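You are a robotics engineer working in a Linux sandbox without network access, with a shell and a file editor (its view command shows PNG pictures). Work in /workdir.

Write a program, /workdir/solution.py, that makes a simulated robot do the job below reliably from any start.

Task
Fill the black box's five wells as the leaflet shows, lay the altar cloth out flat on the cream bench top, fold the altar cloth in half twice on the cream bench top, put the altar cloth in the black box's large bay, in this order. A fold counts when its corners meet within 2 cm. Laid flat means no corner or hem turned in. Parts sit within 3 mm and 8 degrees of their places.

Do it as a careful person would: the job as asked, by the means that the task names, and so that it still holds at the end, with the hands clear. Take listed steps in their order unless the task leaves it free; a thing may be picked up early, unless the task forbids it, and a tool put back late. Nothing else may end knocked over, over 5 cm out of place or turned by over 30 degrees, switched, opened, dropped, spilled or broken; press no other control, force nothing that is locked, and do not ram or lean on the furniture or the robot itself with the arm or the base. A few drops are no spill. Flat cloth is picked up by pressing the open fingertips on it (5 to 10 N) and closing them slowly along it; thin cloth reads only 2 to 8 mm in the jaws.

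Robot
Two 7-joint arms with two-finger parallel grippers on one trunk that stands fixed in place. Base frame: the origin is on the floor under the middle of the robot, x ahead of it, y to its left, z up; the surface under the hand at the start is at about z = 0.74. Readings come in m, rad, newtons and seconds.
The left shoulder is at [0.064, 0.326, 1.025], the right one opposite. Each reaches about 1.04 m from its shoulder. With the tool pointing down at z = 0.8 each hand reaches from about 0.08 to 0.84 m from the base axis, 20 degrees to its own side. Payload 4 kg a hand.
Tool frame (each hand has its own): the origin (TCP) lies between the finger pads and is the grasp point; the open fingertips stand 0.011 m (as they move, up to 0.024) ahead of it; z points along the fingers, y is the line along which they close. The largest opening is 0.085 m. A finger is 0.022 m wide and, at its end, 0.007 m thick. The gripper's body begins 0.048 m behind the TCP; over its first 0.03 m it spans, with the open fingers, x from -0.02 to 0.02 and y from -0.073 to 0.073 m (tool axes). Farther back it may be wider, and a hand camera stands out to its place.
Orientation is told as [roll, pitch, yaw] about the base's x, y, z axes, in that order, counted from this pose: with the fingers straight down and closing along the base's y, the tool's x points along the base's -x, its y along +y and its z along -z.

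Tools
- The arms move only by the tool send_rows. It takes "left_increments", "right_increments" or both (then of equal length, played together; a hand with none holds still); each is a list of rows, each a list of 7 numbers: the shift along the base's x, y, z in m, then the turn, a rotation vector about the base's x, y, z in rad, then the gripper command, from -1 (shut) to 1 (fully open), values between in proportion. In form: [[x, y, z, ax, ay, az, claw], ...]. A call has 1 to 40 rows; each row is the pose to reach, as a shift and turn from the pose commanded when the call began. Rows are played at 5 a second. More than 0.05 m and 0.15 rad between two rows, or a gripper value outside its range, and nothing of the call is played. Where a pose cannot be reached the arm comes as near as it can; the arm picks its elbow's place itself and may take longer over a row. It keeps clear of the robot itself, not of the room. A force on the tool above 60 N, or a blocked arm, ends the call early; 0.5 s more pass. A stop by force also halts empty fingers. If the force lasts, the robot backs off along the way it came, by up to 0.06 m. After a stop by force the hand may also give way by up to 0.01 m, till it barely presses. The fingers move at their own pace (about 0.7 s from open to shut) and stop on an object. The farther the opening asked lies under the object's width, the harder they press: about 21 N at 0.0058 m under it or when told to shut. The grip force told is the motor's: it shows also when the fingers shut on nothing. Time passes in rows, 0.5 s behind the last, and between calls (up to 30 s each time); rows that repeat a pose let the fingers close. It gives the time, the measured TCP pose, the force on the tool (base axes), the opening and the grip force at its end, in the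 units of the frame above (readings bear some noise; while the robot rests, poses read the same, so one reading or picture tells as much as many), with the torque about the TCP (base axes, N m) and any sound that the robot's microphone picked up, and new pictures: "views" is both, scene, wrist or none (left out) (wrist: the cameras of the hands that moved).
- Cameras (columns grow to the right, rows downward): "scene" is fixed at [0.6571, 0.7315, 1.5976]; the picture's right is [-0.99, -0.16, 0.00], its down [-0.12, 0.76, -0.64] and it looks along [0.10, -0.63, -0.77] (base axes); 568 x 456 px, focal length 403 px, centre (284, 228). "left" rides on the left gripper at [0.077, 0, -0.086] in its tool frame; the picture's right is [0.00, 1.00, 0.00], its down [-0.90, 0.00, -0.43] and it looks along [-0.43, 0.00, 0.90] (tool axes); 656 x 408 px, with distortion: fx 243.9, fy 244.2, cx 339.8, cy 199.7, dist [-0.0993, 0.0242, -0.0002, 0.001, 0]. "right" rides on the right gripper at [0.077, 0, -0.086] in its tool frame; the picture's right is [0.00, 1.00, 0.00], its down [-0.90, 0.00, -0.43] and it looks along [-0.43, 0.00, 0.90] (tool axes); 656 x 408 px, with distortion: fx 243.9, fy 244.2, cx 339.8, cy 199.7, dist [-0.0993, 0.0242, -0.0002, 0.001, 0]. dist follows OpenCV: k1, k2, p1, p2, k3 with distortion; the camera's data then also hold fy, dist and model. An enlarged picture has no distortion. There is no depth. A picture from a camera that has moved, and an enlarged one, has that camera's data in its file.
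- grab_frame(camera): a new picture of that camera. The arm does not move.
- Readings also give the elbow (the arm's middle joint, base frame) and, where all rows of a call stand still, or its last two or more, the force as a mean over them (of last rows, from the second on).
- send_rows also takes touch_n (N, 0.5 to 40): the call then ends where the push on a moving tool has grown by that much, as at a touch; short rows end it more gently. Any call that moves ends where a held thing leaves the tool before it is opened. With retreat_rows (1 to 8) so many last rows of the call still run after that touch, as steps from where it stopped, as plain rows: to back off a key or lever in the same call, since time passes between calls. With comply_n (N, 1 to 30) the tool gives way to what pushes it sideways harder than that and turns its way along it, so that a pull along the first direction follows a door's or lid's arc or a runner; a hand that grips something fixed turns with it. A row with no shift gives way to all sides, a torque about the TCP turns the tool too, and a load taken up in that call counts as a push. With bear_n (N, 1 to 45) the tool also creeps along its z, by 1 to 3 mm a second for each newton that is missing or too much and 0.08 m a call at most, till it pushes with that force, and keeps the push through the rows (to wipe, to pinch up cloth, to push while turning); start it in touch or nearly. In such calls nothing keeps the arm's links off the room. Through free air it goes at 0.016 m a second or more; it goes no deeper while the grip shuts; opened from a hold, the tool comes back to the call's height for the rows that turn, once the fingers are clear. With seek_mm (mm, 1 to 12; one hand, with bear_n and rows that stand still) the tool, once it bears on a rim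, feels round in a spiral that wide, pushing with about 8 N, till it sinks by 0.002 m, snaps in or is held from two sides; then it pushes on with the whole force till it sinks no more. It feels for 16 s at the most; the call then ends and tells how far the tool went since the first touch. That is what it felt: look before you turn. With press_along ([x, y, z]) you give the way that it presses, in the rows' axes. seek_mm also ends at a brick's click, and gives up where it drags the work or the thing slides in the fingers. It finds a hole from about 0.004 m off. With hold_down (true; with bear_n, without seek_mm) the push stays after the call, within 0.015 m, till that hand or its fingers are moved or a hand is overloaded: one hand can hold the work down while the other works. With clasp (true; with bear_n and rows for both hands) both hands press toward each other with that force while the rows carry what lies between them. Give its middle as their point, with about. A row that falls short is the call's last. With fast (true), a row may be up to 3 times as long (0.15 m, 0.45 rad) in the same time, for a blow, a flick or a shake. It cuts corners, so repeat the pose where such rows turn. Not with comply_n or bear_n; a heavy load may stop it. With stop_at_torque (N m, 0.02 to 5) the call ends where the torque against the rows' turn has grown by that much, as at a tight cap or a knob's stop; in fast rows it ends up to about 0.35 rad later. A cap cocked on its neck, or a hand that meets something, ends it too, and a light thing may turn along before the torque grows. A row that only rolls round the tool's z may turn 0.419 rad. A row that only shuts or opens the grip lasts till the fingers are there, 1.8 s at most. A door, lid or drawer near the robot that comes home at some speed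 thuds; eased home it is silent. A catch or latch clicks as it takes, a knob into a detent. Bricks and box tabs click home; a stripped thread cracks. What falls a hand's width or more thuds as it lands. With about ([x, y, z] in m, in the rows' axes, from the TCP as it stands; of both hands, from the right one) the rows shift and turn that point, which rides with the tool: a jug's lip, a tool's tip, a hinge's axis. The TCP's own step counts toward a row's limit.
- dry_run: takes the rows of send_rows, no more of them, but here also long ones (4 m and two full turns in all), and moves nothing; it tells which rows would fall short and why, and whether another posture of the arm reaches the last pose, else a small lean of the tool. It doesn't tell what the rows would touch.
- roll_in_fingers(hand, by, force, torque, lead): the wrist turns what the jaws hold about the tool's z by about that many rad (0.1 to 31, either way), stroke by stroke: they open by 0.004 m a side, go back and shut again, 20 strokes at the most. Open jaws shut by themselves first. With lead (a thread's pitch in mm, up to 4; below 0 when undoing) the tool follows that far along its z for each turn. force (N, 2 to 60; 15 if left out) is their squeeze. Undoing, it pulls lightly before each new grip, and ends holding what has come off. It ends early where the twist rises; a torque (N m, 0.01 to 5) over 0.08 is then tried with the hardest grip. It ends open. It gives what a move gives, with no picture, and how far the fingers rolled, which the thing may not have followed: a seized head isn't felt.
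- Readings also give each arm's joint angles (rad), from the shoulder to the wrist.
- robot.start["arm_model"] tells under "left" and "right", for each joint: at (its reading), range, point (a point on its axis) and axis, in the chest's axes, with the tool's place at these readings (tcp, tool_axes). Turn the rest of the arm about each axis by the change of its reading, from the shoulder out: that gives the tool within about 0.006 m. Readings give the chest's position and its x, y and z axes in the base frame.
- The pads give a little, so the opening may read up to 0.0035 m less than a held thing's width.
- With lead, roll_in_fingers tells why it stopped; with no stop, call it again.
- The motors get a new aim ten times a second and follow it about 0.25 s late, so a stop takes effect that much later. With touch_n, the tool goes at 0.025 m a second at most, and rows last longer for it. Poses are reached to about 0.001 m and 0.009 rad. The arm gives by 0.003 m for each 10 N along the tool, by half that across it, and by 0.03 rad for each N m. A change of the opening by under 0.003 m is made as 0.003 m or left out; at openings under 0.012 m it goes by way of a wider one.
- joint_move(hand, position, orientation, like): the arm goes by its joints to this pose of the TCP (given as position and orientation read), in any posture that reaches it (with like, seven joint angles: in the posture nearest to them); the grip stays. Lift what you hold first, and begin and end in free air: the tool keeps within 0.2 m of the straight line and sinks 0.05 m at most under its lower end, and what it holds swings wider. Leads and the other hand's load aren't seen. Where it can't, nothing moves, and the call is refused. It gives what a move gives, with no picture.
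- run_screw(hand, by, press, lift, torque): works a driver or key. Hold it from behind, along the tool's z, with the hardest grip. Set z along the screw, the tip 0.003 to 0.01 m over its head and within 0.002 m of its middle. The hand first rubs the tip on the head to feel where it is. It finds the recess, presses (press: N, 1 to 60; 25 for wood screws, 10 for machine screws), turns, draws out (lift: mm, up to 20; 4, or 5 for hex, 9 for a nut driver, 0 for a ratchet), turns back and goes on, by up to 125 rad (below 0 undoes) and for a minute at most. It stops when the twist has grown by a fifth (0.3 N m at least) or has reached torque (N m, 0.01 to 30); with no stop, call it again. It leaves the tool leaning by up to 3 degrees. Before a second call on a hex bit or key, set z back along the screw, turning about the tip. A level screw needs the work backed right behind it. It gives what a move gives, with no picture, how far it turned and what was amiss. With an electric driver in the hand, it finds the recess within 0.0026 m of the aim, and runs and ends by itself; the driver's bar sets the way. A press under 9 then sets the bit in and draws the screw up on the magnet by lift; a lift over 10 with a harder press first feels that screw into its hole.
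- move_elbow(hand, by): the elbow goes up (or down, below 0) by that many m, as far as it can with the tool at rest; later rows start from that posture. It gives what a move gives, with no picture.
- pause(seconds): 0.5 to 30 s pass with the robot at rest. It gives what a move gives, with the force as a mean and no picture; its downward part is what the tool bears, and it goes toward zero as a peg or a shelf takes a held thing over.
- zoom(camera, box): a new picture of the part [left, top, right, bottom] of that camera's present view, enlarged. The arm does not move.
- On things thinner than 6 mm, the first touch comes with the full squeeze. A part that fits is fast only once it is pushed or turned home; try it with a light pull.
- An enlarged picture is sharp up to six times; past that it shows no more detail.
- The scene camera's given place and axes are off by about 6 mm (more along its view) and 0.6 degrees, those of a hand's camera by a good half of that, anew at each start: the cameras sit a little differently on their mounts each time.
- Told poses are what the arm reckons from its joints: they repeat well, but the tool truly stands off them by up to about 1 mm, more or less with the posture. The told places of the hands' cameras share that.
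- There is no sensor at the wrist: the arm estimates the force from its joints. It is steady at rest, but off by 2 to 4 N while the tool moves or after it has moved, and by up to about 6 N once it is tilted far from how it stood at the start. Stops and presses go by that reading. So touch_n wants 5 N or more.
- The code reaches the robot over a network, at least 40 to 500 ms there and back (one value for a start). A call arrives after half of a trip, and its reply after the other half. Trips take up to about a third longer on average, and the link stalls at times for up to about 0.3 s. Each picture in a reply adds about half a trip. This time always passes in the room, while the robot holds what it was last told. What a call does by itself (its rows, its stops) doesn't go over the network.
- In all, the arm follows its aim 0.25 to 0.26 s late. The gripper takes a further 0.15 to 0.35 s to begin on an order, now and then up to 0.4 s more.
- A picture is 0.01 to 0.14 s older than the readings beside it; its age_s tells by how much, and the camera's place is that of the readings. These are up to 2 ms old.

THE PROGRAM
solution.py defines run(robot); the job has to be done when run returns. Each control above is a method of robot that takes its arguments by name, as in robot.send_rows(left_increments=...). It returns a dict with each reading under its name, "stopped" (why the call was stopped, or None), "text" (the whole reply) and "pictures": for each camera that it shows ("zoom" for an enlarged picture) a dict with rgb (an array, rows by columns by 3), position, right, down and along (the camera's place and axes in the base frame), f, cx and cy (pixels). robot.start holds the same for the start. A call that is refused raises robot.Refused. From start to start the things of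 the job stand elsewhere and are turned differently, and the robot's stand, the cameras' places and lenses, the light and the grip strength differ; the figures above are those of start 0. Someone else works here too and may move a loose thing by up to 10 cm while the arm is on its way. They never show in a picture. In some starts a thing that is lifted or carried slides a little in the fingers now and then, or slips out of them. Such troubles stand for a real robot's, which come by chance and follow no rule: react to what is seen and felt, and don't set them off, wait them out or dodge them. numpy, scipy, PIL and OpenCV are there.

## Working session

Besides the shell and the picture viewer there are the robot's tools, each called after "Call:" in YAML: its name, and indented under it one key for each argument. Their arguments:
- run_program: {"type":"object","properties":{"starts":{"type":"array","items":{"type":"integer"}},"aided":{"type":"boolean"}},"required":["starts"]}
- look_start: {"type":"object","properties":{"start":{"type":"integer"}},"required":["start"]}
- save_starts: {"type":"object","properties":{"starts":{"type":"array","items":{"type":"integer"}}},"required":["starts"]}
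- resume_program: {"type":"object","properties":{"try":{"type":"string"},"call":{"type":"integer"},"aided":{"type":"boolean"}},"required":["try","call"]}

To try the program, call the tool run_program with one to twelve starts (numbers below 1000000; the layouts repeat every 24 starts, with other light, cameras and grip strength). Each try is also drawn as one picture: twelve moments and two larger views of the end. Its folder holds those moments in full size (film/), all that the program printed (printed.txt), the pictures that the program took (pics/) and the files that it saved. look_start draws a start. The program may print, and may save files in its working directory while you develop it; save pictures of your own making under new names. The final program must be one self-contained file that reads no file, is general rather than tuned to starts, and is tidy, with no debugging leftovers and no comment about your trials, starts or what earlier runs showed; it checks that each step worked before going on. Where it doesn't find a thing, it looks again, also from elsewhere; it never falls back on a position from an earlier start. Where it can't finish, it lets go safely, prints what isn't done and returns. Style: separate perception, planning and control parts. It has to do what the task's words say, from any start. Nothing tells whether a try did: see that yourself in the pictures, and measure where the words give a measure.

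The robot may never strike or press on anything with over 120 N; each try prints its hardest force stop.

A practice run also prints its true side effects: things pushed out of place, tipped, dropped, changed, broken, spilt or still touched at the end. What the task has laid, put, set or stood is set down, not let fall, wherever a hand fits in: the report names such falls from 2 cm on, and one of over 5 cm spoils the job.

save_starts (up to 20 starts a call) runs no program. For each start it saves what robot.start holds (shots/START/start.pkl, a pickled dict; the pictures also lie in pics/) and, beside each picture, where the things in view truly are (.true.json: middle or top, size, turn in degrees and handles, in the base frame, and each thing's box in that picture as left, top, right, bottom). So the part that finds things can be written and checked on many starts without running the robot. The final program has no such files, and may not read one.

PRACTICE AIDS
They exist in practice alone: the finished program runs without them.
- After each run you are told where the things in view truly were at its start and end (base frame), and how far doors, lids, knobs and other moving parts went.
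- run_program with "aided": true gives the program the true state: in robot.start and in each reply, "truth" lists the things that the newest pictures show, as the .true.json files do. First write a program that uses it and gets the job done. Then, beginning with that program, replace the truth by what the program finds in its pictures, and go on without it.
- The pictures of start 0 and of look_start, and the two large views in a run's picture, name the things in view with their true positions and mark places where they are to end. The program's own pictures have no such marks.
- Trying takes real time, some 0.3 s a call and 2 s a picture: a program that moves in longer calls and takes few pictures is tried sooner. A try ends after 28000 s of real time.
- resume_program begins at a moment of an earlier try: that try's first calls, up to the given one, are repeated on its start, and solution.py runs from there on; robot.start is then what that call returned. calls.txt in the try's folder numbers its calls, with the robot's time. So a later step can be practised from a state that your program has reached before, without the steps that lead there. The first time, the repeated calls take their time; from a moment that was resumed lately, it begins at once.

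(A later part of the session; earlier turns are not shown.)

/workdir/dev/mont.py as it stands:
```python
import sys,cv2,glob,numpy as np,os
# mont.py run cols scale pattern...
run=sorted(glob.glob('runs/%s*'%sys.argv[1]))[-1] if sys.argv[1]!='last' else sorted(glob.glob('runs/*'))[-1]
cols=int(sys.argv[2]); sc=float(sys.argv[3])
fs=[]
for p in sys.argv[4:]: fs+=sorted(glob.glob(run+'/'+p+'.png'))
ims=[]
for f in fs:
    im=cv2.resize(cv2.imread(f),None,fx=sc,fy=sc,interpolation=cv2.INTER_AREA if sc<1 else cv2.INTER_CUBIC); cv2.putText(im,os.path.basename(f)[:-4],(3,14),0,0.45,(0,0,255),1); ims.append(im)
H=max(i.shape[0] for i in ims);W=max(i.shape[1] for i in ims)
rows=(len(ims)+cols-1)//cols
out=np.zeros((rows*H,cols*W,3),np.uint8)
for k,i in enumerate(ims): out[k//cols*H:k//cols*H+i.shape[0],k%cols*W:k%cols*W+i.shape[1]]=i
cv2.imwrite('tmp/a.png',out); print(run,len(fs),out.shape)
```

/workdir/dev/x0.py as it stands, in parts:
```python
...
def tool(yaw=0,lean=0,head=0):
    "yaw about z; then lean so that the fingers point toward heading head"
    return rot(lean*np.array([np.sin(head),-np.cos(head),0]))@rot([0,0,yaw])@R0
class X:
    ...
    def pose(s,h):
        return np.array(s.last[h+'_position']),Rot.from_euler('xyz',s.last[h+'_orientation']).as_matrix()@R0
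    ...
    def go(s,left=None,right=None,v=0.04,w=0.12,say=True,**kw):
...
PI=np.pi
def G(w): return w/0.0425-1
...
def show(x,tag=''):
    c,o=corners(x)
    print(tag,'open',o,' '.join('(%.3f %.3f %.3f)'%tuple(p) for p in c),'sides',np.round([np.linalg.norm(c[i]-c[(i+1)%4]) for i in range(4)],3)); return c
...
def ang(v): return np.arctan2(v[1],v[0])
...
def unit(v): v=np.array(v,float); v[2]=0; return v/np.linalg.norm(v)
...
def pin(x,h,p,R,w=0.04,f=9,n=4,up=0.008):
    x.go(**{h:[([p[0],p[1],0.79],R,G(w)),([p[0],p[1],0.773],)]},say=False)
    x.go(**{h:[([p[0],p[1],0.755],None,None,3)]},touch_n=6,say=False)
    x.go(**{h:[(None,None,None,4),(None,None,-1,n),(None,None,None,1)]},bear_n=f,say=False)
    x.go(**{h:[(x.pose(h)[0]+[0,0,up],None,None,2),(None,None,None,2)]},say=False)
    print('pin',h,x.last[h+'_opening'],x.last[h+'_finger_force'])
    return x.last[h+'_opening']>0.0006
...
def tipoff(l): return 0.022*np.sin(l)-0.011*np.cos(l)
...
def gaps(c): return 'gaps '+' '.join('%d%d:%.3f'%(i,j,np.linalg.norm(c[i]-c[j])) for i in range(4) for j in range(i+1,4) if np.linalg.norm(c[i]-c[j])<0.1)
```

Call:
resume_program:
  try: "024_start9"
  call: 104
  aided: true

```text
start 9: the program ran to its end; ended at 260 s after 12 calls; force stops 0; side effects: none; picture: runs/026_start9/film.png
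truly, at the start (base frame, m): altar kit box middle [0.701, -0.363, 0.757], turned -89.0 degrees; votive candle middle [0.539, -0.362, 0.769], turned -97.0 degrees; moon oil bottle middle [0.569, -0.167, 0.779], turned -83.0 degrees; rose salt jar middle [0.67, -0.577, 0.771], turned -113.0 degrees; jade point middle [0.536, -0.31, 0.776], turned -61.0 degrees; incense tube middle [0.542, -0.476, 0.772], turned -73.0 degrees; altar cloth middle [0.677, 0.299, 0.761], its own corners [[0.578, 0.373, 0.742], [0.596, 0.225, 0.741], [0.648, 0.178, 0.741], [0.799, 0.33, 0.741]], 33% lying open; cream bench top top [0.85, 0.0, 0.74], turned 180.0 degrees; black box's large bay top [0.701, -0.337, 0.744], turned -179.0 degrees
truly, at the end (base frame, m): altar kit box middle [0.701, -0.363, 0.757], turned -89.0 degrees; votive candle middle [0.539, -0.362, 0.769], turned -97.0 degrees; moon oil bottle middle [0.569, -0.167, 0.779], turned -83.0 degrees; jade point middle [0.536, -0.31, 0.776], turned -61.0 degrees; incense tube middle [0.542, -0.476, 0.772], turned -73.0 degrees; altar cloth middle [0.617, 0.264, 0.755], its own corners [[0.631, 0.184, 0.741], [0.626, 0.182, 0.741], [0.642, 0.162, 0.755], [0.674, 0.182, 0.741]], 25% lying open; cream bench top top [0.85, 0.0, 0.74], turned 180.0 degrees; black box's large bay top [0.701, -0.337, 0.744], turned -179.0 degrees; leaflet middle [0.984, -0.05, 0.873], turned -98.0 degrees
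start open 0.33 (0.649 0.184 0.746) (0.653 0.179 0.745) (0.637 -0.070 0.741) (0.642 -0.066 0.742) sides [0.006 0.25  0.006 0.25 ]
up open 0.12 (0.643 0.053 0.760) (0.640 0.052 0.749) (0.641 0.032 0.745) (0.663 0.022 0.766) sides [0.011 0.02  0.032 0.037]
gaps 01:0.011 02:0.026 03:0.037 12:0.020 13:0.041 23:0.032 0.0032
f0.25 open 0.14 (0.646 0.095 0.741) (0.630 0.091 0.741) (0.649 0.052 0.741) (0.676 0.080 0.741) sides [0.016 0.043 0.039 0.034]
gaps 01:0.016 02:0.043 03:0.034 12:0.043 13:0.047 23:0.039
f0.50 open 0.17 (0.643 0.099 0.741) (0.635 0.099 0.741) (0.652 0.063 0.741) (0.684 0.093 0.741) sides [0.008 0.04  0.044 0.041]
gaps 01:0.008 02:0.037 03:0.041 12:0.040 13:0.049 23:0.044
f0.75 open 0.22 (0.635 0.126 0.741) (0.628 0.128 0.741) (0.641 0.094 0.741) (0.676 0.117 0.741) sides [0.007 0.036 0.042 0.042]
gaps 01:0.007 02:0.033 03:0.042 12:0.036 13:0.049 23:0.042
f1.00 open 0.24 (0.632 0.186 0.741) (0.626 0.182 0.741) (0.643 0.164 0.755) (0.675 0.185 0.741) sides [0.007 0.028 0.041 0.043]
gaps 01:0.007 02:0.028 03:0.043 12:0.028 13:0.049 23:0.041
released open 0.25 (0.631 0.184 0.741) (0.626 0.182 0.741) (0.642 0.162 0.755) (0.674 0.182 0.741) sides [0.005 0.029 0.04  0.043]
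gaps 01:0.005 02:0.028 03:0.043 12:0.029 13:0.048 23:0.040
```

```bash
cd /workdir; python3 dev/mont.py last 2 1 'pics/*'
```

```text
runs/026_start9 5 (1224, 1312, 3)
```

View /workdir/tmp/a.png

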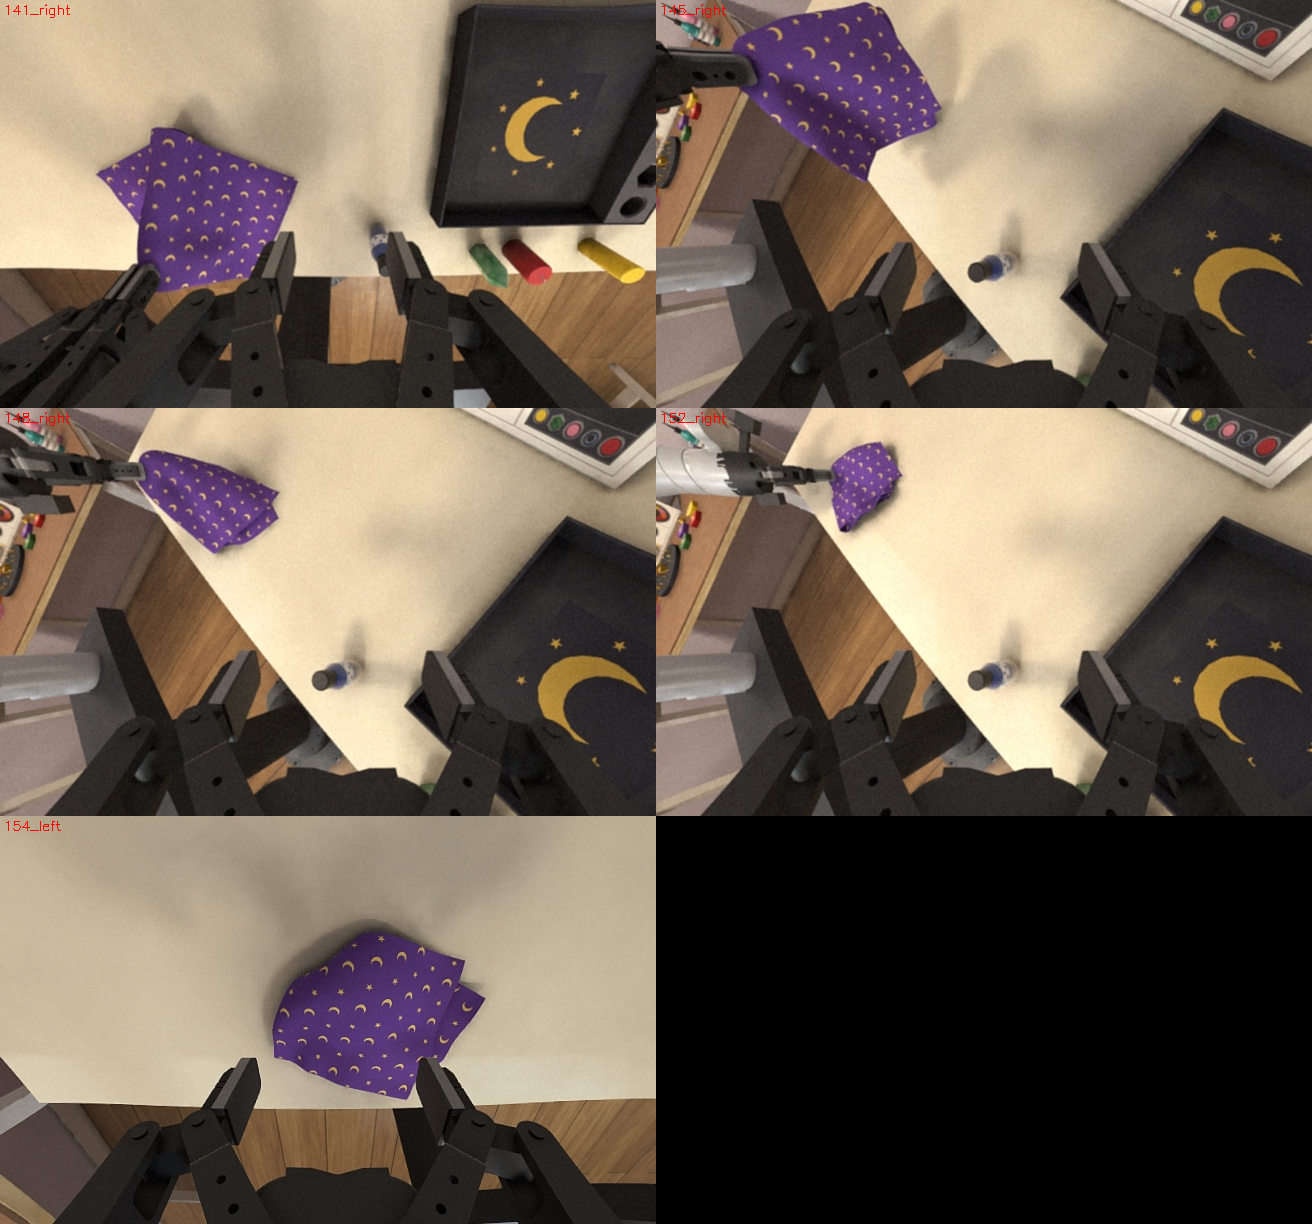

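```bash
cd /workdir
cat >> dev/x0.py <<'E'
def purple(rgb):
    r,g,b=[rgb[...,i].astype(float) for i in range(3)]
    return ((b>g*1.35+4)&(r>g*1.1)&(b>25)).astype(np.uint8)
def ray(pic,u,v):
    K=np.array([[pic['f'],0,pic['cx']],[0,pic.get('fy',pic['f']),pic['cy']],[0,0,1]])
    a,b=cv2.undistortPoints(np.array([[[u,v]]],float),K,np.array(pic.get('dist',[0,0,0,0,0]),float))[0,0]
    r=a*np.array(pic['right'])+b*np.array(pic['down'])+np.array(pic['along']); return r/np.linalg.norm(r)
def ridge_end(x,h,L=0.147):
    pic=x.pic(h); m=cv2.morphologyEx(purple(pic['rgb']),cv2.MORPH_OPEN,np.ones((3,3)))
    n,lab,st,_=cv2.connectedComponentsWithStats(m); m=lab==1+st[1:,4].argmax()
    v,u=np.nonzero(m[:,280:400]); u=u+280; top=v.min(); uu=u[v<top+8].mean()
    o=np.array(pic['position']); r=ray(pic,uu,top); p,R=x.pose(h); g=p+R@[0,0,0.008]
    b=(g-o)@r; t=b+np.sqrt(max(0,L*L-((g-o)@(g-o)-b*b)))
    return g,o+t*r
E
cat > dev/e20.py <<'E'
def run(robot):
    x=X(robot); x.last=robot.pause(seconds=0.5); c=show(x,'start')
    e=unit(c[0]+c[1]-c[2]-c[3]); d=np.array([e[1],-e[0],0]); a=ang(d)
    N=c.mean(0); C=N-d*0.152
    R=tool(PI+a,0.7,a)
    x.go(right=[([0.52,0.05,0.86],R,G(0.045))],left=[([0.70,0.25,0.92],tool(PI),G(0.06))],say=False)
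    pin(x,'right',C+d*(0.014-tipoff(0.7)),R,0.045); c=show(x,'pinched')
    p=x.pose('right')[0]
    x.go(right=[(p+d*0.02+[0,0,H],tool(PI+a,0.45,a))],v=0.015,say=False); c=show(x,'up'); print(gaps(c),x.last['right_opening'])
    g,n=ridge_end(x,'right'); print('ridge',g,n); x.pic('left')
    r=(n-g)/np.linalg.norm(n-g); sl=np.arcsin(-r[2]); q=n-r*0.022; lb=0.15
    RB=tool(PI+ang(r),-lb,ang(r)); zb=RB[:,2]
    x.go(left=[(q-zb*0.06,RB),(q+zb*DEEP,)],say=False,v=0.03); x.pic('left')
    x.go(left=[(None,None,-1,4),(None,None,None,1)]); c=show(x,'B'); print(gaps(c)); x.pic('left')
    pa,pb=x.pose('right')[0],x.pose('left')[0]; span=np.linalg.norm(pa-pb); print('span',span,'slope',sl)
    m=(pa+pb)/2; m[2]=0.945; m[0]+=0.01; m[1]-=0.03
    RA=tool(PI+a,0.6,a); RB=tool(PI+a,0,a)
    x.go(right=[(m-d*span/2,RA,None,8)],left=[(m+d*span/2,RB,None,8)],say=False,views='wrist'); c=show(x,'hang'); print(gaps(c))
    t=m+e*0.22; t[2]=0.775
    P=[m+(t-m)*f for f in np.linspace(0,1,15)[1:]]
    x.go(right=[(q-d*span/2,None,None,1) for q in P],left=[(q+d*span/2,None,None,1) for q in P],say=False,views='wrist'); c=show(x,'down'); print(gaps(c))
    x.go(**{h:[(None,None,G(0.03),1),(None,None,None,2),(x.pose(h)[0]+[0,0.01,0.08],)] for h in('left','right')},say=False); c=show(x,'released'); print(gaps(c))
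    x.go(left=[(t+[0.03,-0.06,0.11],tool(PI),1)],right=[([0.45,0,0.9],)],say=False); x.pic('left')
H=0.085;DEEP=0.008
E
cat dev/x0.py dev/e20.py > solution.py
```

```text
(no output)
```

Call:
resume_program:
  try: "023_start9"
  call: 89
  aided: true

```text
start 9: the program ran to its end; ended at 264 s after 18 calls; force stops 0; side effects: none; picture: runs/027_start9/film.png
truly, at the start (base frame, m): altar kit box middle [0.701, -0.363, 0.757], turned -89.0 degrees; votive candle middle [0.539, -0.362, 0.769], turned -97.0 degrees; moon oil bottle middle [0.569, -0.167, 0.779], turned -83.0 degrees; rose salt jar middle [0.67, -0.577, 0.771], turned -113.0 degrees; jade point middle [0.536, -0.31, 0.776], turned -61.0 degrees; incense tube middle [0.542, -0.476, 0.772], turned -73.0 degrees; altar cloth middle [0.677, 0.299, 0.761], its own corners [[0.578, 0.373, 0.742], [0.596, 0.225, 0.741], [0.648, 0.178, 0.741], [0.799, 0.33, 0.741]], 33% lying open; cream bench top top [0.85, 0.0, 0.74], turned 180.0 degrees; black box's large bay top [0.701, -0.337, 0.744], turned -179.0 degrees
truly, at the end (base frame, m): altar kit box middle [0.701, -0.363, 0.757], turned -89.0 degrees; votive candle middle [0.539, -0.362, 0.769], turned -97.0 degrees; moon oil bottle middle [0.569, -0.167, 0.779], turned -83.0 degrees; rose salt jar middle [0.67, -0.577, 0.771], turned -113.0 degrees; jade point middle [0.536, -0.31, 0.776], turned -61.0 degrees; incense tube middle [0.542, -0.476, 0.772], turned -73.0 degrees; altar cloth middle [0.615, 0.206, 0.749], its own corners [[0.71, 0.183, 0.741], [0.694, 0.159, 0.741], [0.641, 0.08, 0.741], [0.645, 0.091, 0.743]], 32% lying open; black box's large bay top [0.701, -0.337, 0.744], turned -179.0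 degrees; leaflet middle [0.984, -0.05, 0.873], turned -98.0 degrees
start open 0.5 (0.690 0.222 0.745) (0.685 0.215 0.744) (0.691 -0.101 0.741) (0.694 -0.095 0.743) sides [0.009 0.316 0.007 0.317]
pin right 0.0028 6.2
pinched open 0.45 (0.673 0.213 0.747) (0.675 0.209 0.745) (0.662 -0.098 0.741) (0.665 -0.092 0.742) sides [0.005 0.307 0.007 0.305]
up open 0.34 (0.655 0.191 0.744) (0.658 0.188 0.744) (0.586 -0.086 0.741) (0.591 -0.082 0.743) sides [0.004 0.283 0.007 0.28 ]
gaps 01:0.004 23:0.007 0.0024
ridge [0.5743574  0.05808571 0.84478619] [0.67183431 0.07472606 0.73601877]
  !! 9 None {'left': np.float64(0.016)} []
#11 t=249.2 stop: None | l p[0.6622, 0.0657, 0.7666] o[0.019, -0.129, -2.976] F[0.9, -4.6, 26.6] op0.0076 ff32
  !! 11 None {'left': np.float64(0.01)} []
B open 0.3 (0.678 0.154 0.745) (0.680 0.151 0.744) (0.584 -0.085 0.741) (0.591 -0.082 0.742) sides [0.004 0.255 0.008 0.252]
gaps 01:0.004 23:0.008
span 0.12579860889532926 slope 0.8329431235983761
  !! 13 None {'left': np.float64(0.024), 'right': np.float64(0.001)} []
hang open 0.13 (0.708 0.065 0.804) (0.705 0.038 0.803) (0.610 0.013 0.741) (0.622 0.023 0.747) sides [0.027 0.116 0.017 0.111]
gaps 01:0.027 23:0.017
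down open 0.3 (0.711 0.184 0.741) (0.693 0.159 0.741) (0.641 0.082 0.741) (0.645 0.094 0.743) sides [0.031 0.093 0.013 0.112]
gaps 01:0.031 12:0.093 13:0.081 23:0.013
released open 0.32 (0.710 0.183 0.741) (0.694 0.159 0.741) (0.641 0.080 0.741) (0.645 0.091 0.743) sides [0.029 0.095 0.012 0.113]
gaps 01:0.029 12:0.095 13:0.084 23:0.012
```

```bash
cd /workdir; python3 dev/mont.py last 3 0.8 'pics/*'
```

```text
runs/027_start9 10 (1304, 1575, 3)
```

View /workdir/tmp/a.png

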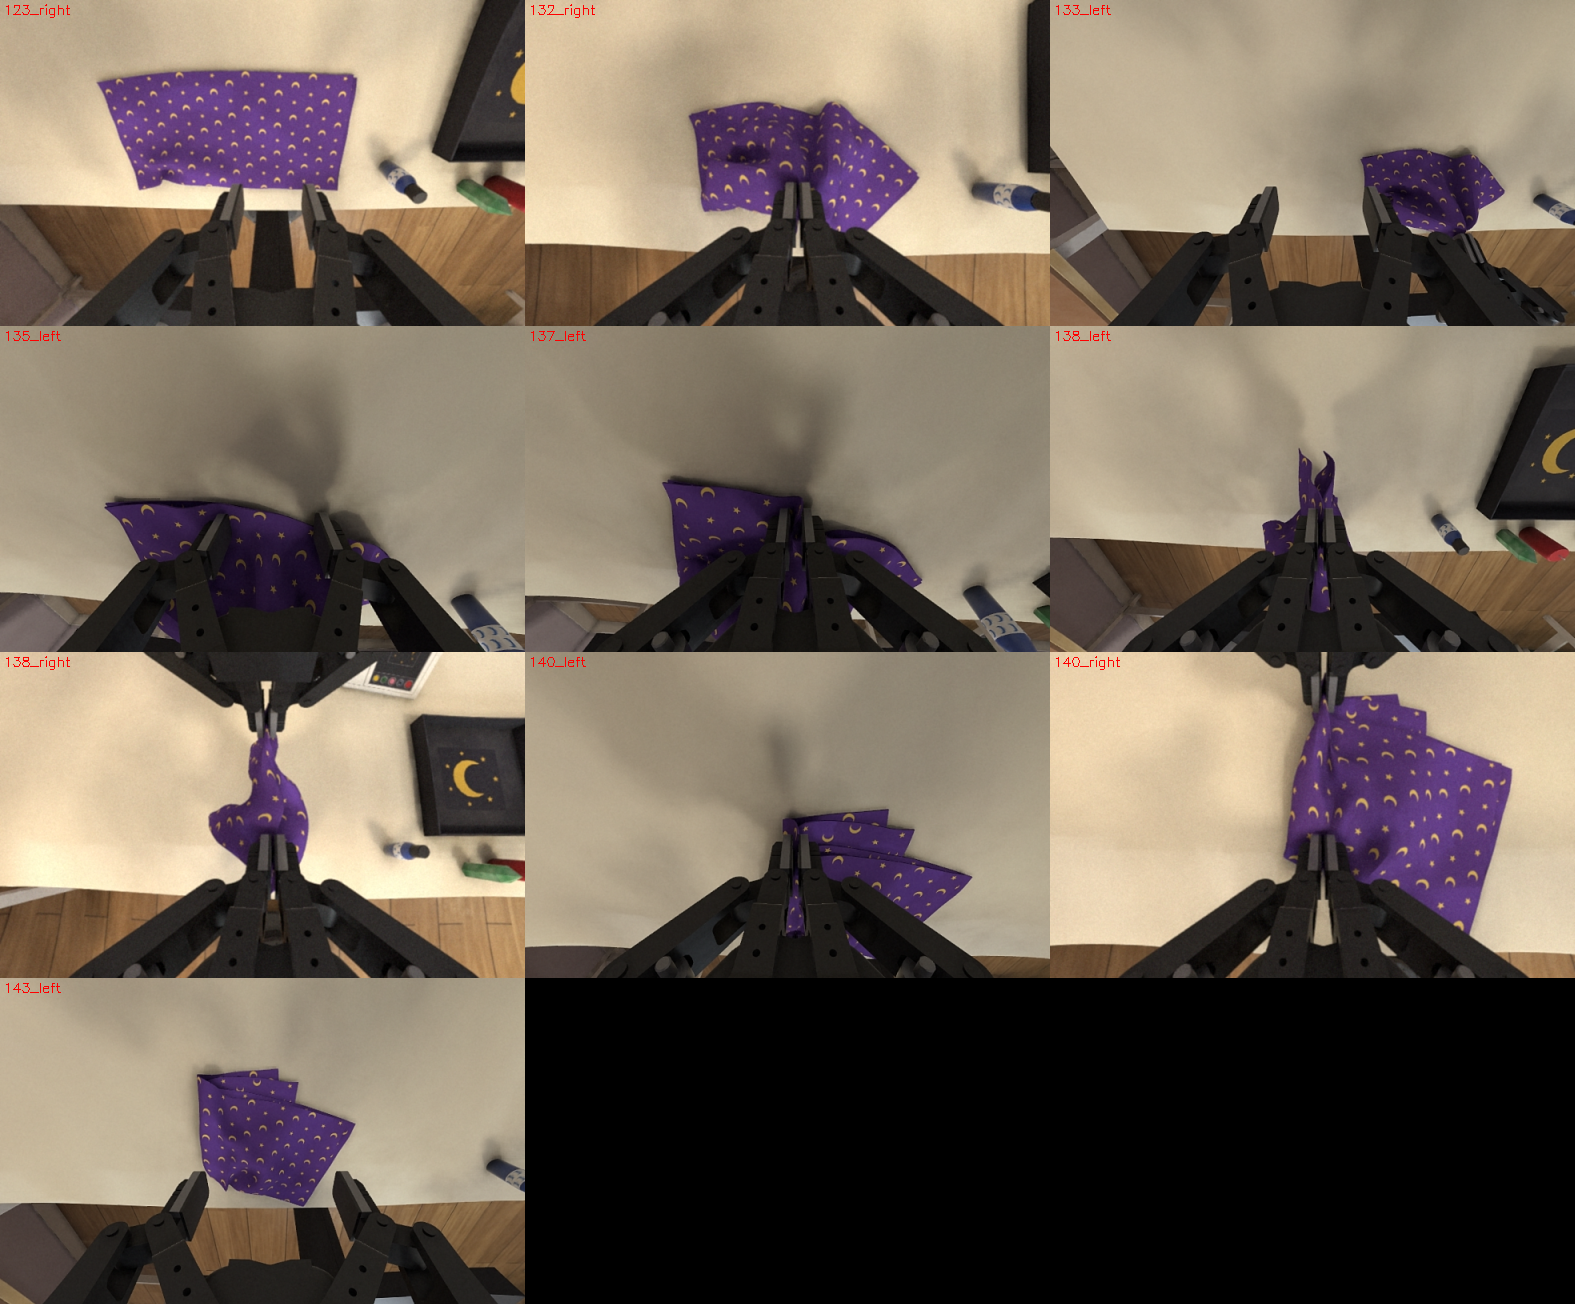

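```bash
cd /workdir
cat > dev/e21.py <<'E'
def run(robot):
    x=X(robot); x.last=robot.pause(seconds=0.5); c=show(x,'start')
    e=unit(c[0]+c[1]-c[2]-c[3]); d=np.array([e[1],-e[0],0]); a=ang(d)
    N=c.mean(0); C=N-d*0.152
    R=tool(PI+a,0.5,a); RB=tool(PI+a,-0.1,a)
    x.go(right=[([0.45,-0.05,0.86],R,G(0.045))],left=[([0.67,0.15,0.86],RB,G(0.045))],say=False)
    pin(x,'left',N-d*0.015+d*0.009*-1,RB,0.045,f=F); c=show(x,'B pinched'); x.pic('left'); x.pic('right')
    pb=x.pose('left')[0]
    C=pb-d*0.128
    pin(x,'right',C+d*(0.018-tipoff(0.5)),R,0.045,f=F); c=show(x,'A pinched'); x.pic('left'); x.pic('right')
    pa,pb=x.pose('right')[0],x.pose('left')[0]; span=np.linalg.norm(pa-pb); print('span',span)
    m=(pa+pb)/2; m[2]=0.935
    x.go(right=[(m-d*span/2,None,None,8)],left=[(m+d*span/2,None,None,8)],say=False,views='wrist'); c=show(x,'hang'); print(gaps(c))
    t=m+e*0.22; t[2]=0.775
    P=[m+(t-m)*f for f in np.linspace(0,1,15)[1:]]
    x.go(right=[(q-d*span/2,None,None,1) for q in P],left=[(q+d*span/2,None,None,1) for q in P],say=False); c=show(x,'down'); print(gaps(c))
    x.go(**{h:[(None,None,G(0.03),1),(None,None,None,2),(x.pose(h)[0]+[0,0.01,0.08],)] for h in('left','right')},say=False); c=show(x,'released'); print(gaps(c))
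    x.go(left=[(t+[0.03,-0.06,0.11],tool(PI),1)],right=[([0.45,0,0.9],)],say=False); x.pic('left')
F=25
E
cat dev/x0.py dev/e21.py > solution.py
```

```text
(no output)
```

Call:
resume_program:
  try: "023_start9"
  call: 89
  aided: true

```text
start 9: the program ran to its end; ended at 263 s after 19 calls; force stops 0; side effects: none; picture: runs/028_start9/film.png
truly, at the start (base frame, m): altar kit box middle [0.701, -0.363, 0.757], turned -89.0 degrees; votive candle middle [0.539, -0.362, 0.769], turned -97.0 degrees; moon oil bottle middle [0.569, -0.167, 0.779], turned -83.0 degrees; rose salt jar middle [0.67, -0.577, 0.771], turned -113.0 degrees; jade point middle [0.536, -0.31, 0.776], turned -61.0 degrees; incense tube middle [0.542, -0.476, 0.772], turned -73.0 degrees; altar cloth middle [0.677, 0.299, 0.761], its own corners [[0.578, 0.373, 0.742], [0.596, 0.225, 0.741], [0.648, 0.178, 0.741], [0.799, 0.33, 0.741]], 33% lying open; cream bench top top [0.85, 0.0, 0.74], turned 180.0 degrees; black box's large bay top [0.701, -0.337, 0.744], turned -179.0 degrees
truly, at the end (base frame, m): altar kit box middle [0.701, -0.363, 0.757], turned -89.0 degrees; votive candle middle [0.539, -0.362, 0.769], turned -97.0 degrees; moon oil bottle middle [0.569, -0.167, 0.779], turned -83.0 degrees; rose salt jar middle [0.67, -0.577, 0.771], turned -113.0 degrees; jade point middle [0.536, -0.31, 0.776], turned -61.0 degrees; incense tube middle [0.542, -0.476, 0.772], turned -73.0 degrees; altar cloth middle [0.629, 0.223, 0.748], its own corners [[0.698, 0.174, 0.741], [0.694, 0.148, 0.741], [0.708, 0.142, 0.741], [0.706, 0.146, 0.743]], 25% lying open; black box's large bay top [0.701, -0.337, 0.744], turned -179.0 degrees; leaflet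 middle [0.984, -0.05, 0.873], turned -98.0 degrees
start open 0.5 (0.690 0.222 0.745) (0.685 0.215 0.744) (0.691 -0.101 0.741) (0.694 -0.095 0.743) sides [0.009 0.316 0.007 0.317]
pin left 0.0032 36.3
B pinched open 0.46 (0.713 0.194 0.746) (0.707 0.189 0.744) (0.716 -0.074 0.741) (0.719 -0.068 0.742) sides [0.008 0.263 0.007 0.262]
pin right 0.006 17.7
A pinched open 0.43 (0.711 0.194 0.746) (0.707 0.189 0.744) (0.701 -0.079 0.741) (0.702 -0.075 0.742) sides [0.007 0.268 0.004 0.269]
span 0.09733211186448176
  !! 14 None {'left': np.float64(0.001), 'right': np.float64(0.013)} []
hang open 0.11 (0.704 0.085 0.780) (0.703 0.078 0.775) (0.713 0.069 0.770) (0.709 0.043 0.785) sides [0.009 0.014 0.03  0.043]
gaps 01:0.009 02:0.021 03:0.043 12:0.014 13:0.037 23:0.030
down open 0.24 (0.697 0.175 0.741) (0.692 0.149 0.741) (0.705 0.145 0.741) (0.703 0.150 0.743) sides [0.026 0.014 0.006 0.026]
gaps 01:0.026 02:0.031 03:0.026 12:0.014 13:0.011 23:0.006
released open 0.25 (0.698 0.174 0.741) (0.694 0.148 0.741) (0.708 0.142 0.741) (0.706 0.146 0.743) sides [0.026 0.015 0.005 0.029]
gaps 01:0.026 02:0.034 03:0.029 12:0.015 13:0.012 23:0.005
```

```bash
cd /workdir; python3 dev/mont.py last 3 0.8 'pics/*'
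```

```text
runs/028_start9 8 (978, 1575, 3)
```

View /workdir/tmp/a.png

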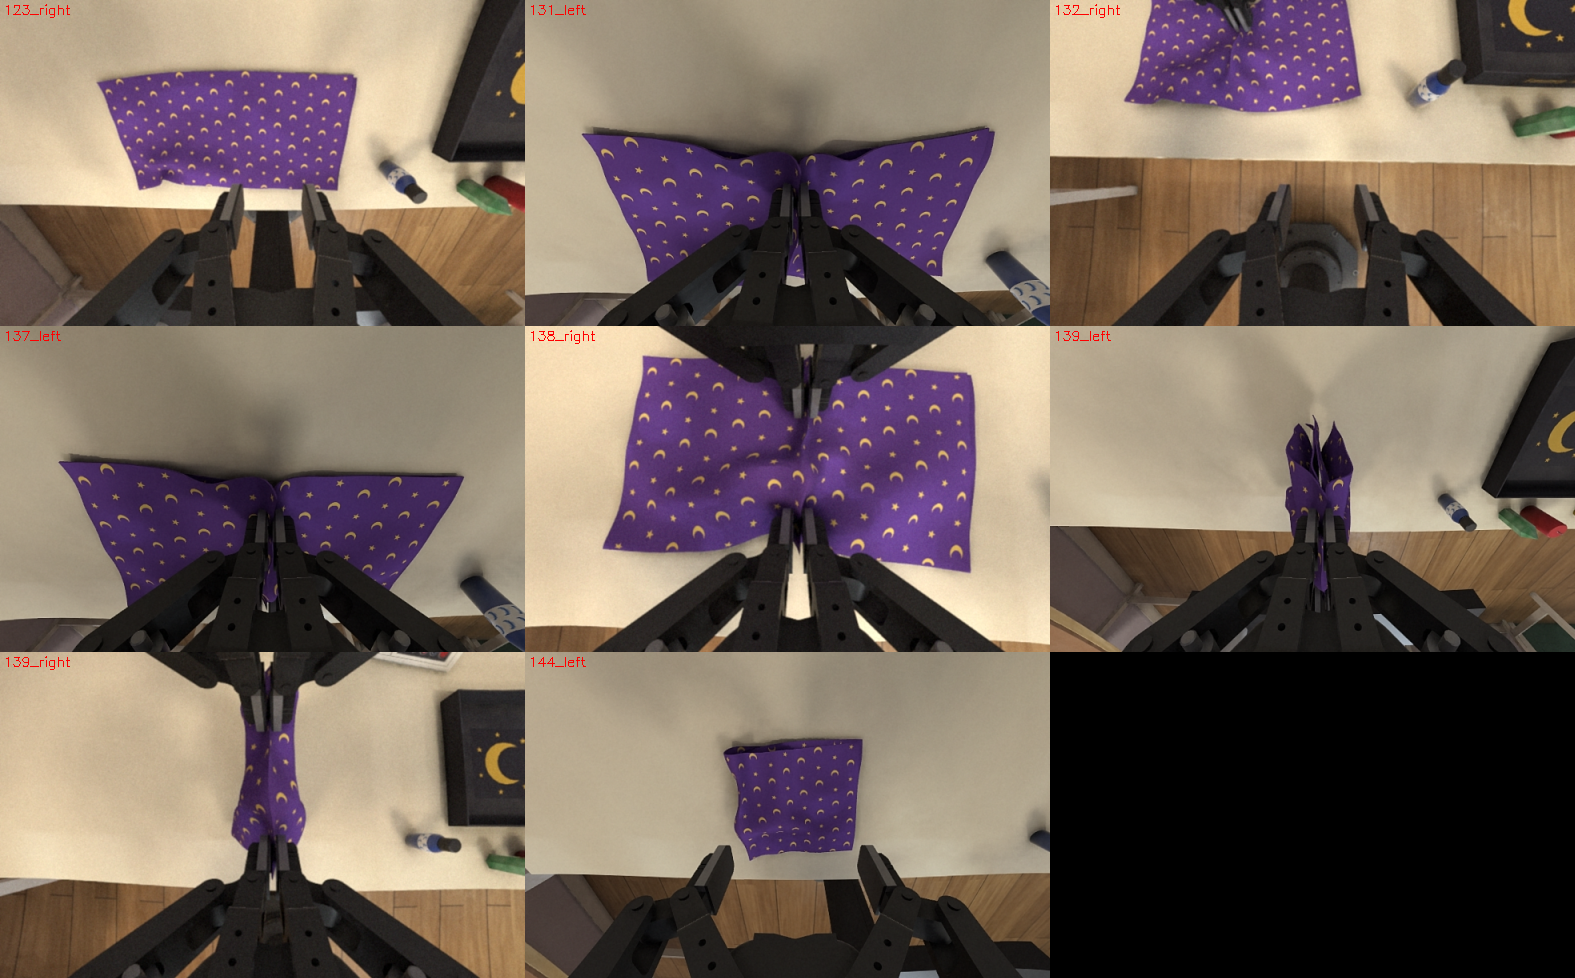

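```bash
cd /workdir
cat > dev/e22.py <<'E'
def run(robot):
    x=X(robot); x.last=robot.pause(seconds=0.5); c=show(x,'start')
    e=unit(c[0]+c[1]-c[2]-c[3]); d=np.array([e[1],-e[0],0]); a=ang(d)
    M=c.mean(0)-d*0.076
    R=tool(PI+a)
    x.go(right=[([0.5,-0.22,0.88],tool(PI+0.9,0.8,1.2),1)],left=[([0.62,0.1,0.86],R,G(0.045))],say=False)
    pin(x,'left',M,R,0.045,f=F); c=show(x,'pinched'); x.pic('left')
    m=x.pose('left')[0]; m[2]=0.94
    x.go(left=[(m,)],v=0.025,say=False); c=show(x,'hang'); print(gaps(c)); x.pic('left'); x.pic('right')
    R=tool(PI/2)
    x.go(left=[([0.46,0.1,0.94],R),([0.46,0.1,0.80],)],say=False); c=show(x,'front'); print(gaps(c))
    x.go(left=[([0.55,0.1,0.795],),([0.70,0.1,0.775],)],v=0.02,say=False); c=show(x,'down'); print(gaps(c)); x.pic('left')
    x.go(left=[(None,None,G(0.03),1),(None,None,None,2),([0.71,0.1,0.86],)],say=False); c=show(x,'released'); print(gaps(c))
    x.go(left=[([0.63,0.1,0.87],tool(PI),1)],say=False); x.pic('left')
F=25
E
cat dev/x0.py dev/e22.py > solution.py
```

```text
(no output)
```

Call:
resume_program:
  try: "023_start9"
  call: 89
  aided: true

```text
start 9: the program ran to its end; ended at 257 s after 16 calls; force stops 0; side effects: none; picture: runs/029_start9/film.png
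truly, at the start (base frame, m): altar kit box middle [0.701, -0.363, 0.757], turned -89.0 degrees; votive candle middle [0.539, -0.362, 0.769], turned -97.0 degrees; moon oil bottle middle [0.569, -0.167, 0.779], turned -83.0 degrees; rose salt jar middle [0.67, -0.577, 0.771], turned -113.0 degrees; jade point middle [0.536, -0.31, 0.776], turned -61.0 degrees; incense tube middle [0.542, -0.476, 0.772], turned -73.0 degrees; altar cloth middle [0.677, 0.299, 0.761], its own corners [[0.578, 0.373, 0.742], [0.596, 0.225, 0.741], [0.648, 0.178, 0.741], [0.799, 0.33, 0.741]], 33% lying open; cream bench top top [0.85, 0.0, 0.74], turned 180.0 degrees; black box's large bay top [0.701, -0.337, 0.744], turned -179.0 degrees
truly, at the end (base frame, m): altar kit box middle [0.701, -0.363, 0.757], turned -89.0 degrees; votive candle middle [0.539, -0.362, 0.769], turned -97.0 degrees; moon oil bottle middle [0.569, -0.167, 0.779], turned -83.0 degrees; rose salt jar middle [0.67, -0.577, 0.771], turned -113.0 degrees; jade point middle [0.536, -0.31, 0.776], turned -61.0 degrees; altar cloth middle [0.602, 0.107, 0.746], its own corners [[0.556, 0.035, 0.741], [0.482, 0.157, 0.738], [0.455, 0.144, 0.745], [0.556, 0.037, 0.744]], 33% lying open; cream bench top top [0.85, 0.0, 0.74], turned 180.0 degrees; black box's large bay top [0.701, -0.337, 0.744], turned -179.0 degrees; leaflet middle [0.984, -0.05, 0.873], turned -98.0 degrees
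start open 0.5 (0.690 0.222 0.745) (0.685 0.215 0.744) (0.691 -0.101 0.741) (0.694 -0.095 0.743) sides [0.009 0.316 0.007 0.317]
pin left 0.0028 6.5
pinched open 0.44 (0.692 0.203 0.746) (0.687 0.197 0.744) (0.698 -0.082 0.741) (0.701 -0.076 0.741) sides [0.008 0.279 0.007 0.279]
  !! 7 None {'left': np.float64(0.012)} []
hang open 0.17 (0.683 0.087 0.765) (0.576 0.118 0.751) (0.644 -0.034 0.741) (0.677 0.051 0.761) sides [0.112 0.167 0.093 0.037]
gaps 03:0.037 23:0.093
front open 0.12 (0.482 0.065 0.663) (0.513 0.133 0.764) (0.450 0.146 0.531) (0.425 0.061 0.629) sides [0.126 0.242 0.132 0.066]
gaps 03:0.066
down open 0.31 (0.556 0.035 0.741) (0.482 0.157 0.738) (0.455 0.144 0.745) (0.557 0.037 0.743) sides [0.143 0.031 0.148 0.003]
gaps 03:0.003 12:0.031
released open 0.33 (0.556 0.035 0.741) (0.482 0.157 0.738) (0.455 0.144 0.745) (0.556 0.037 0.744) sides [0.143 0.031 0.147 0.004]
gaps 03:0.004 12:0.031
```

```bash
cd /workdir; python3 dev/mont.py last 3 0.8 'pics/*'
```

```text
runs/029_start9 6 (652, 1575, 3)
```

View /workdir/tmp/a.png

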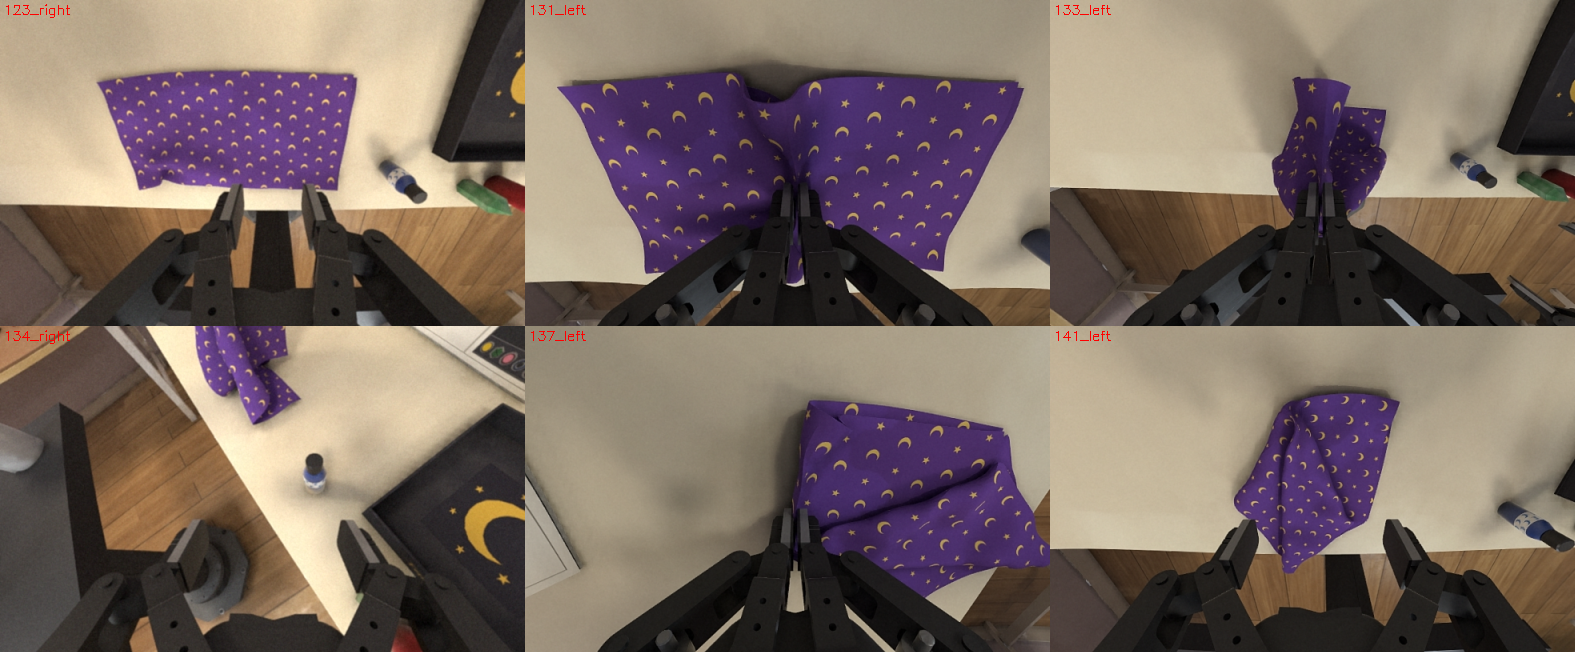

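```bash
cd /workdir; sed -i 's/pin(x,.left.,M,R,0.045,f=F)/pin(x,"left",M,R,0.075,f=F,n=7)/; s/^F=25/F=22/' dev/e22.py
python3 - <<'E'
s=open('/workdir/dev/e22.py').read()
s=s.replace("    m=x.pose('left')[0]; m[2]=0.94\n","    if x.last['left_opening']<0.004: return\n    m=x.pose('left')[0]; m[2]=0.93\n").replace("0.46,0.1,0.94","0.46,0.1,0.93")
open('/workdir/dev/e22.py','w').write(s)
E
cat dev/x0.py dev/e22.py > solution.py
```

```text
(no output)
```

Call:
resume_program:
  try: "023_start9"
  call: 89
  aided: true

```text
start 9: the program ran to its end; ended at 237 s after 7 calls; force stops 0; side effects: ak cloth is still touched; picture: runs/030_start9/film.png
truly, at the start (base frame, m): altar kit box middle [0.701, -0.363, 0.757], turned -89.0 degrees; votive candle middle [0.539, -0.362, 0.769], turned -97.0 degrees; moon oil bottle middle [0.569, -0.167, 0.779], turned -83.0 degrees; rose salt jar middle [0.67, -0.577, 0.771], turned -113.0 degrees; jade point middle [0.536, -0.31, 0.776], turned -61.0 degrees; incense tube middle [0.542, -0.476, 0.772], turned -73.0 degrees; altar cloth middle [0.677, 0.299, 0.761], its own corners [[0.578, 0.373, 0.742], [0.596, 0.225, 0.741], [0.648, 0.178, 0.741], [0.799, 0.33, 0.741]], 33% lying open; cream bench top top [0.85, 0.0, 0.74], turned 180.0 degrees; black box's large bay top [0.701, -0.337, 0.744], turned -179.0 degrees
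truly, at the end (base frame, m): altar kit box middle [0.701, -0.363, 0.757], turned -89.0 degrees; votive candle middle [0.539, -0.362, 0.769], turned -97.0 degrees; moon oil bottle middle [0.569, -0.167, 0.779], turned -83.0 degrees; rose salt jar middle [0.67, -0.577, 0.771], turned -113.0 degrees; jade point middle [0.536, -0.31, 0.776], turned -61.0 degrees; incense tube middle [0.542, -0.476, 0.772], turned -73.0 degrees; altar cloth middle [0.62, 0.059, 0.745], its own corners [[0.679, 0.194, 0.746], [0.677, 0.19, 0.745], [0.689, -0.078, 0.741], [0.694, -0.062, 0.742]], 39% lying open; cream bench top top [0.85, 0.0, 0.74], turned 180.0 degrees; black box's large bay top [0.701, -0.337, 0.744], turned -179.0 degrees; leaflet middle [0.984, -0.05, 0.873], turned -98.0 degrees
start open 0.5 (0.690 0.222 0.745) (0.685 0.215 0.744) (0.691 -0.101 0.741) (0.694 -0.095 0.743) sides [0.009 0.316 0.007 0.317]
pin left 0.0028 36.3
pinched open 0.39 (0.679 0.194 0.746) (0.677 0.190 0.745) (0.689 -0.078 0.741) (0.694 -0.062 0.742) sides [0.005 0.268 0.017 0.256]
```

```bash
cd /workdir; python3 dev/mont.py last 3 0.8 'pics/*'
```

```text
runs/030_start9 2 (326, 1575, 3)
```

View /workdir/tmp/a.png

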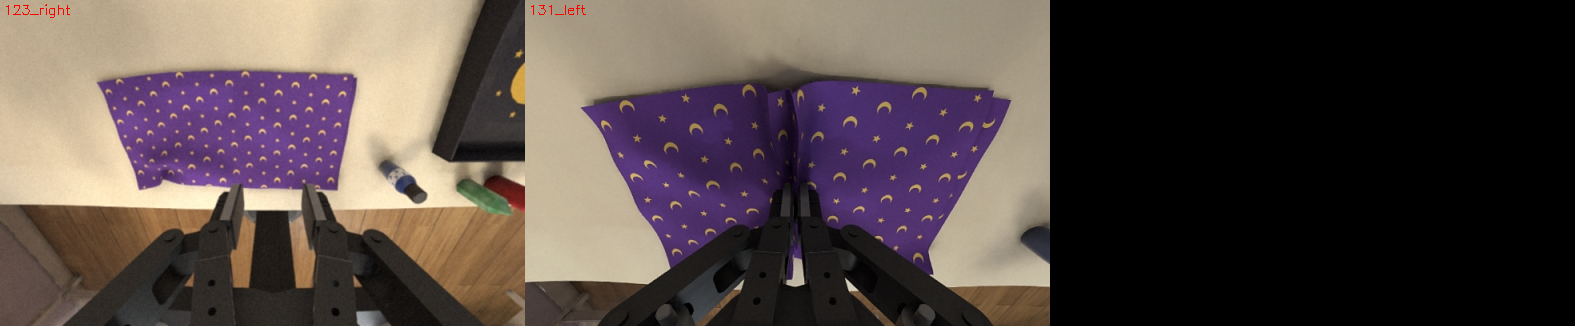

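```bash
cd /workdir; tail -2 runs/030_start9/calls.txt
cat > dev/e23.py <<'E'
def run(robot):
    x=X(robot); x.last=robot.pause(seconds=0.5); c=show(x,'start')
    m=x.pose('left')[0]; m[2]=0.93
    x.go(left=[(m,)],v=0.025); c=show(x,'hang'); print(gaps(c)); x.pic('left'); x.pic('right')
    R=tool(PI/2)
    x.go(left=[([0.46,0.1,0.93],R),([0.46,0.1,0.80],)],say=False); c=show(x,'front'); print(gaps(c))
    x.go(left=[([0.55,0.1,0.795],),([0.70,0.1,0.775],)],v=0.02); c=show(x,'down'); print(gaps(c)); x.pic('left')
    x.go(left=[(None,None,G(0.03),1),(None,None,None,2),([0.71,0.1,0.86],)],say=False); c=show(x,'released'); print(gaps(c))
    x.go(left=[([0.63,0.1,0.87],tool(PI),1)],say=False); x.pic('left')
E
cat dev/x0.py dev/e23.py > solution.py
```

```text
95 236.1 s send_rows
96 236.3 s grab_frame
```

Call:
resume_program:
  try: "030_start9"
  call: 96
  aided: true

```text
start 9: the program ran to its end; ended at 255 s after 10 calls; force stops 0; side effects: none; picture: runs/031_start9/film.png
truly, at the start (base frame, m): altar kit box middle [0.701, -0.363, 0.757], turned -89.0 degrees; votive candle middle [0.539, -0.362, 0.769], turned -97.0 degrees; moon oil bottle middle [0.569, -0.167, 0.779], turned -83.0 degrees; rose salt jar middle [0.67, -0.577, 0.771], turned -113.0 degrees; jade point middle [0.536, -0.31, 0.776], turned -61.0 degrees; incense tube middle [0.542, -0.476, 0.772], turned -73.0 degrees; altar cloth middle [0.677, 0.299, 0.761], its own corners [[0.578, 0.373, 0.742], [0.596, 0.225, 0.741], [0.648, 0.178, 0.741], [0.799, 0.33, 0.741]], 33% lying open; cream bench top top [0.85, 0.0, 0.74], turned 180.0 degrees; black box's large bay top [0.701, -0.337, 0.744], turned -179.0 degrees
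truly, at the end (base frame, m): altar kit box middle [0.701, -0.363, 0.757], turned -89.0 degrees; votive candle middle [0.539, -0.362, 0.769], turned -97.0 degrees; moon oil bottle middle [0.569, -0.167, 0.779], turned -83.0 degrees; rose salt jar middle [0.67, -0.577, 0.771], turned -113.0 degrees; jade point middle [0.536, -0.31, 0.776], turned -61.0 degrees; altar cloth middle [0.651, 0.116, 0.75], its own corners [[0.641, 0.05, 0.741], [0.56, 0.189, 0.741], [0.524, 0.067, 0.741], [0.594, 0.003, 0.741]], 33% lying open; cream bench top top [0.85, 0.0, 0.74], turned 180.0 degrees; black box's large bay top [0.701, -0.337, 0.744], turned -179.0 degrees; leaflet middle [0.984, -0.05, 0.873], turned -98.0 degrees
start open 0.39 (0.679 0.194 0.746) (0.677 0.190 0.745) (0.689 -0.078 0.741) (0.694 -0.062 0.742) sides [0.005 0.268 0.017 0.256]
#1 t=239.8 stop: None | l p[0.6137, 0.0596, 0.9212] o[0.002, 0.0, -3.118] F[0.2, -0.2, 0.1] op0.0028 ff36
  !! 1 None {'left': np.float64(0.01)} []
hang open 0.14 (0.658 0.108 0.775) (0.614 0.098 0.758) (0.652 0.026 0.741) (0.691 0.037 0.781) sides [0.048 0.083 0.057 0.079]
gaps 01:0.048 02:0.089 03:0.079 12:0.083 23:0.057
front open 0.17 (0.514 0.047 0.741) (0.491 0.168 0.638) (0.445 0.076 0.596) (0.423 0.028 0.662) sides [0.161 0.111 0.085 0.122]
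gaps 23:0.085
#5 t=248.0 stop: None | l p[0.6993, 0.1001, 0.7753] o[0.002, 0.0, 1.571] F[-0.2, 0.0, 0.2] op0.0024 ff37
down open 0.32 (0.641 0.050 0.741) (0.560 0.189 0.741) (0.525 0.067 0.741) (0.595 0.004 0.741) sides [0.161 0.127 0.094 0.065]
gaps 03:0.065 23:0.094
released open 0.33 (0.641 0.050 0.741) (0.560 0.189 0.741) (0.524 0.067 0.741) (0.594 0.003 0.741) sides [0.161 0.127 0.095 0.066]
gaps 03:0.066 23:0.095
```

```bash
cd /workdir; python3 dev/mont.py last 3 0.8 'pics/*'
```

```text
runs/031_start9 5 (652, 1575, 3)
```

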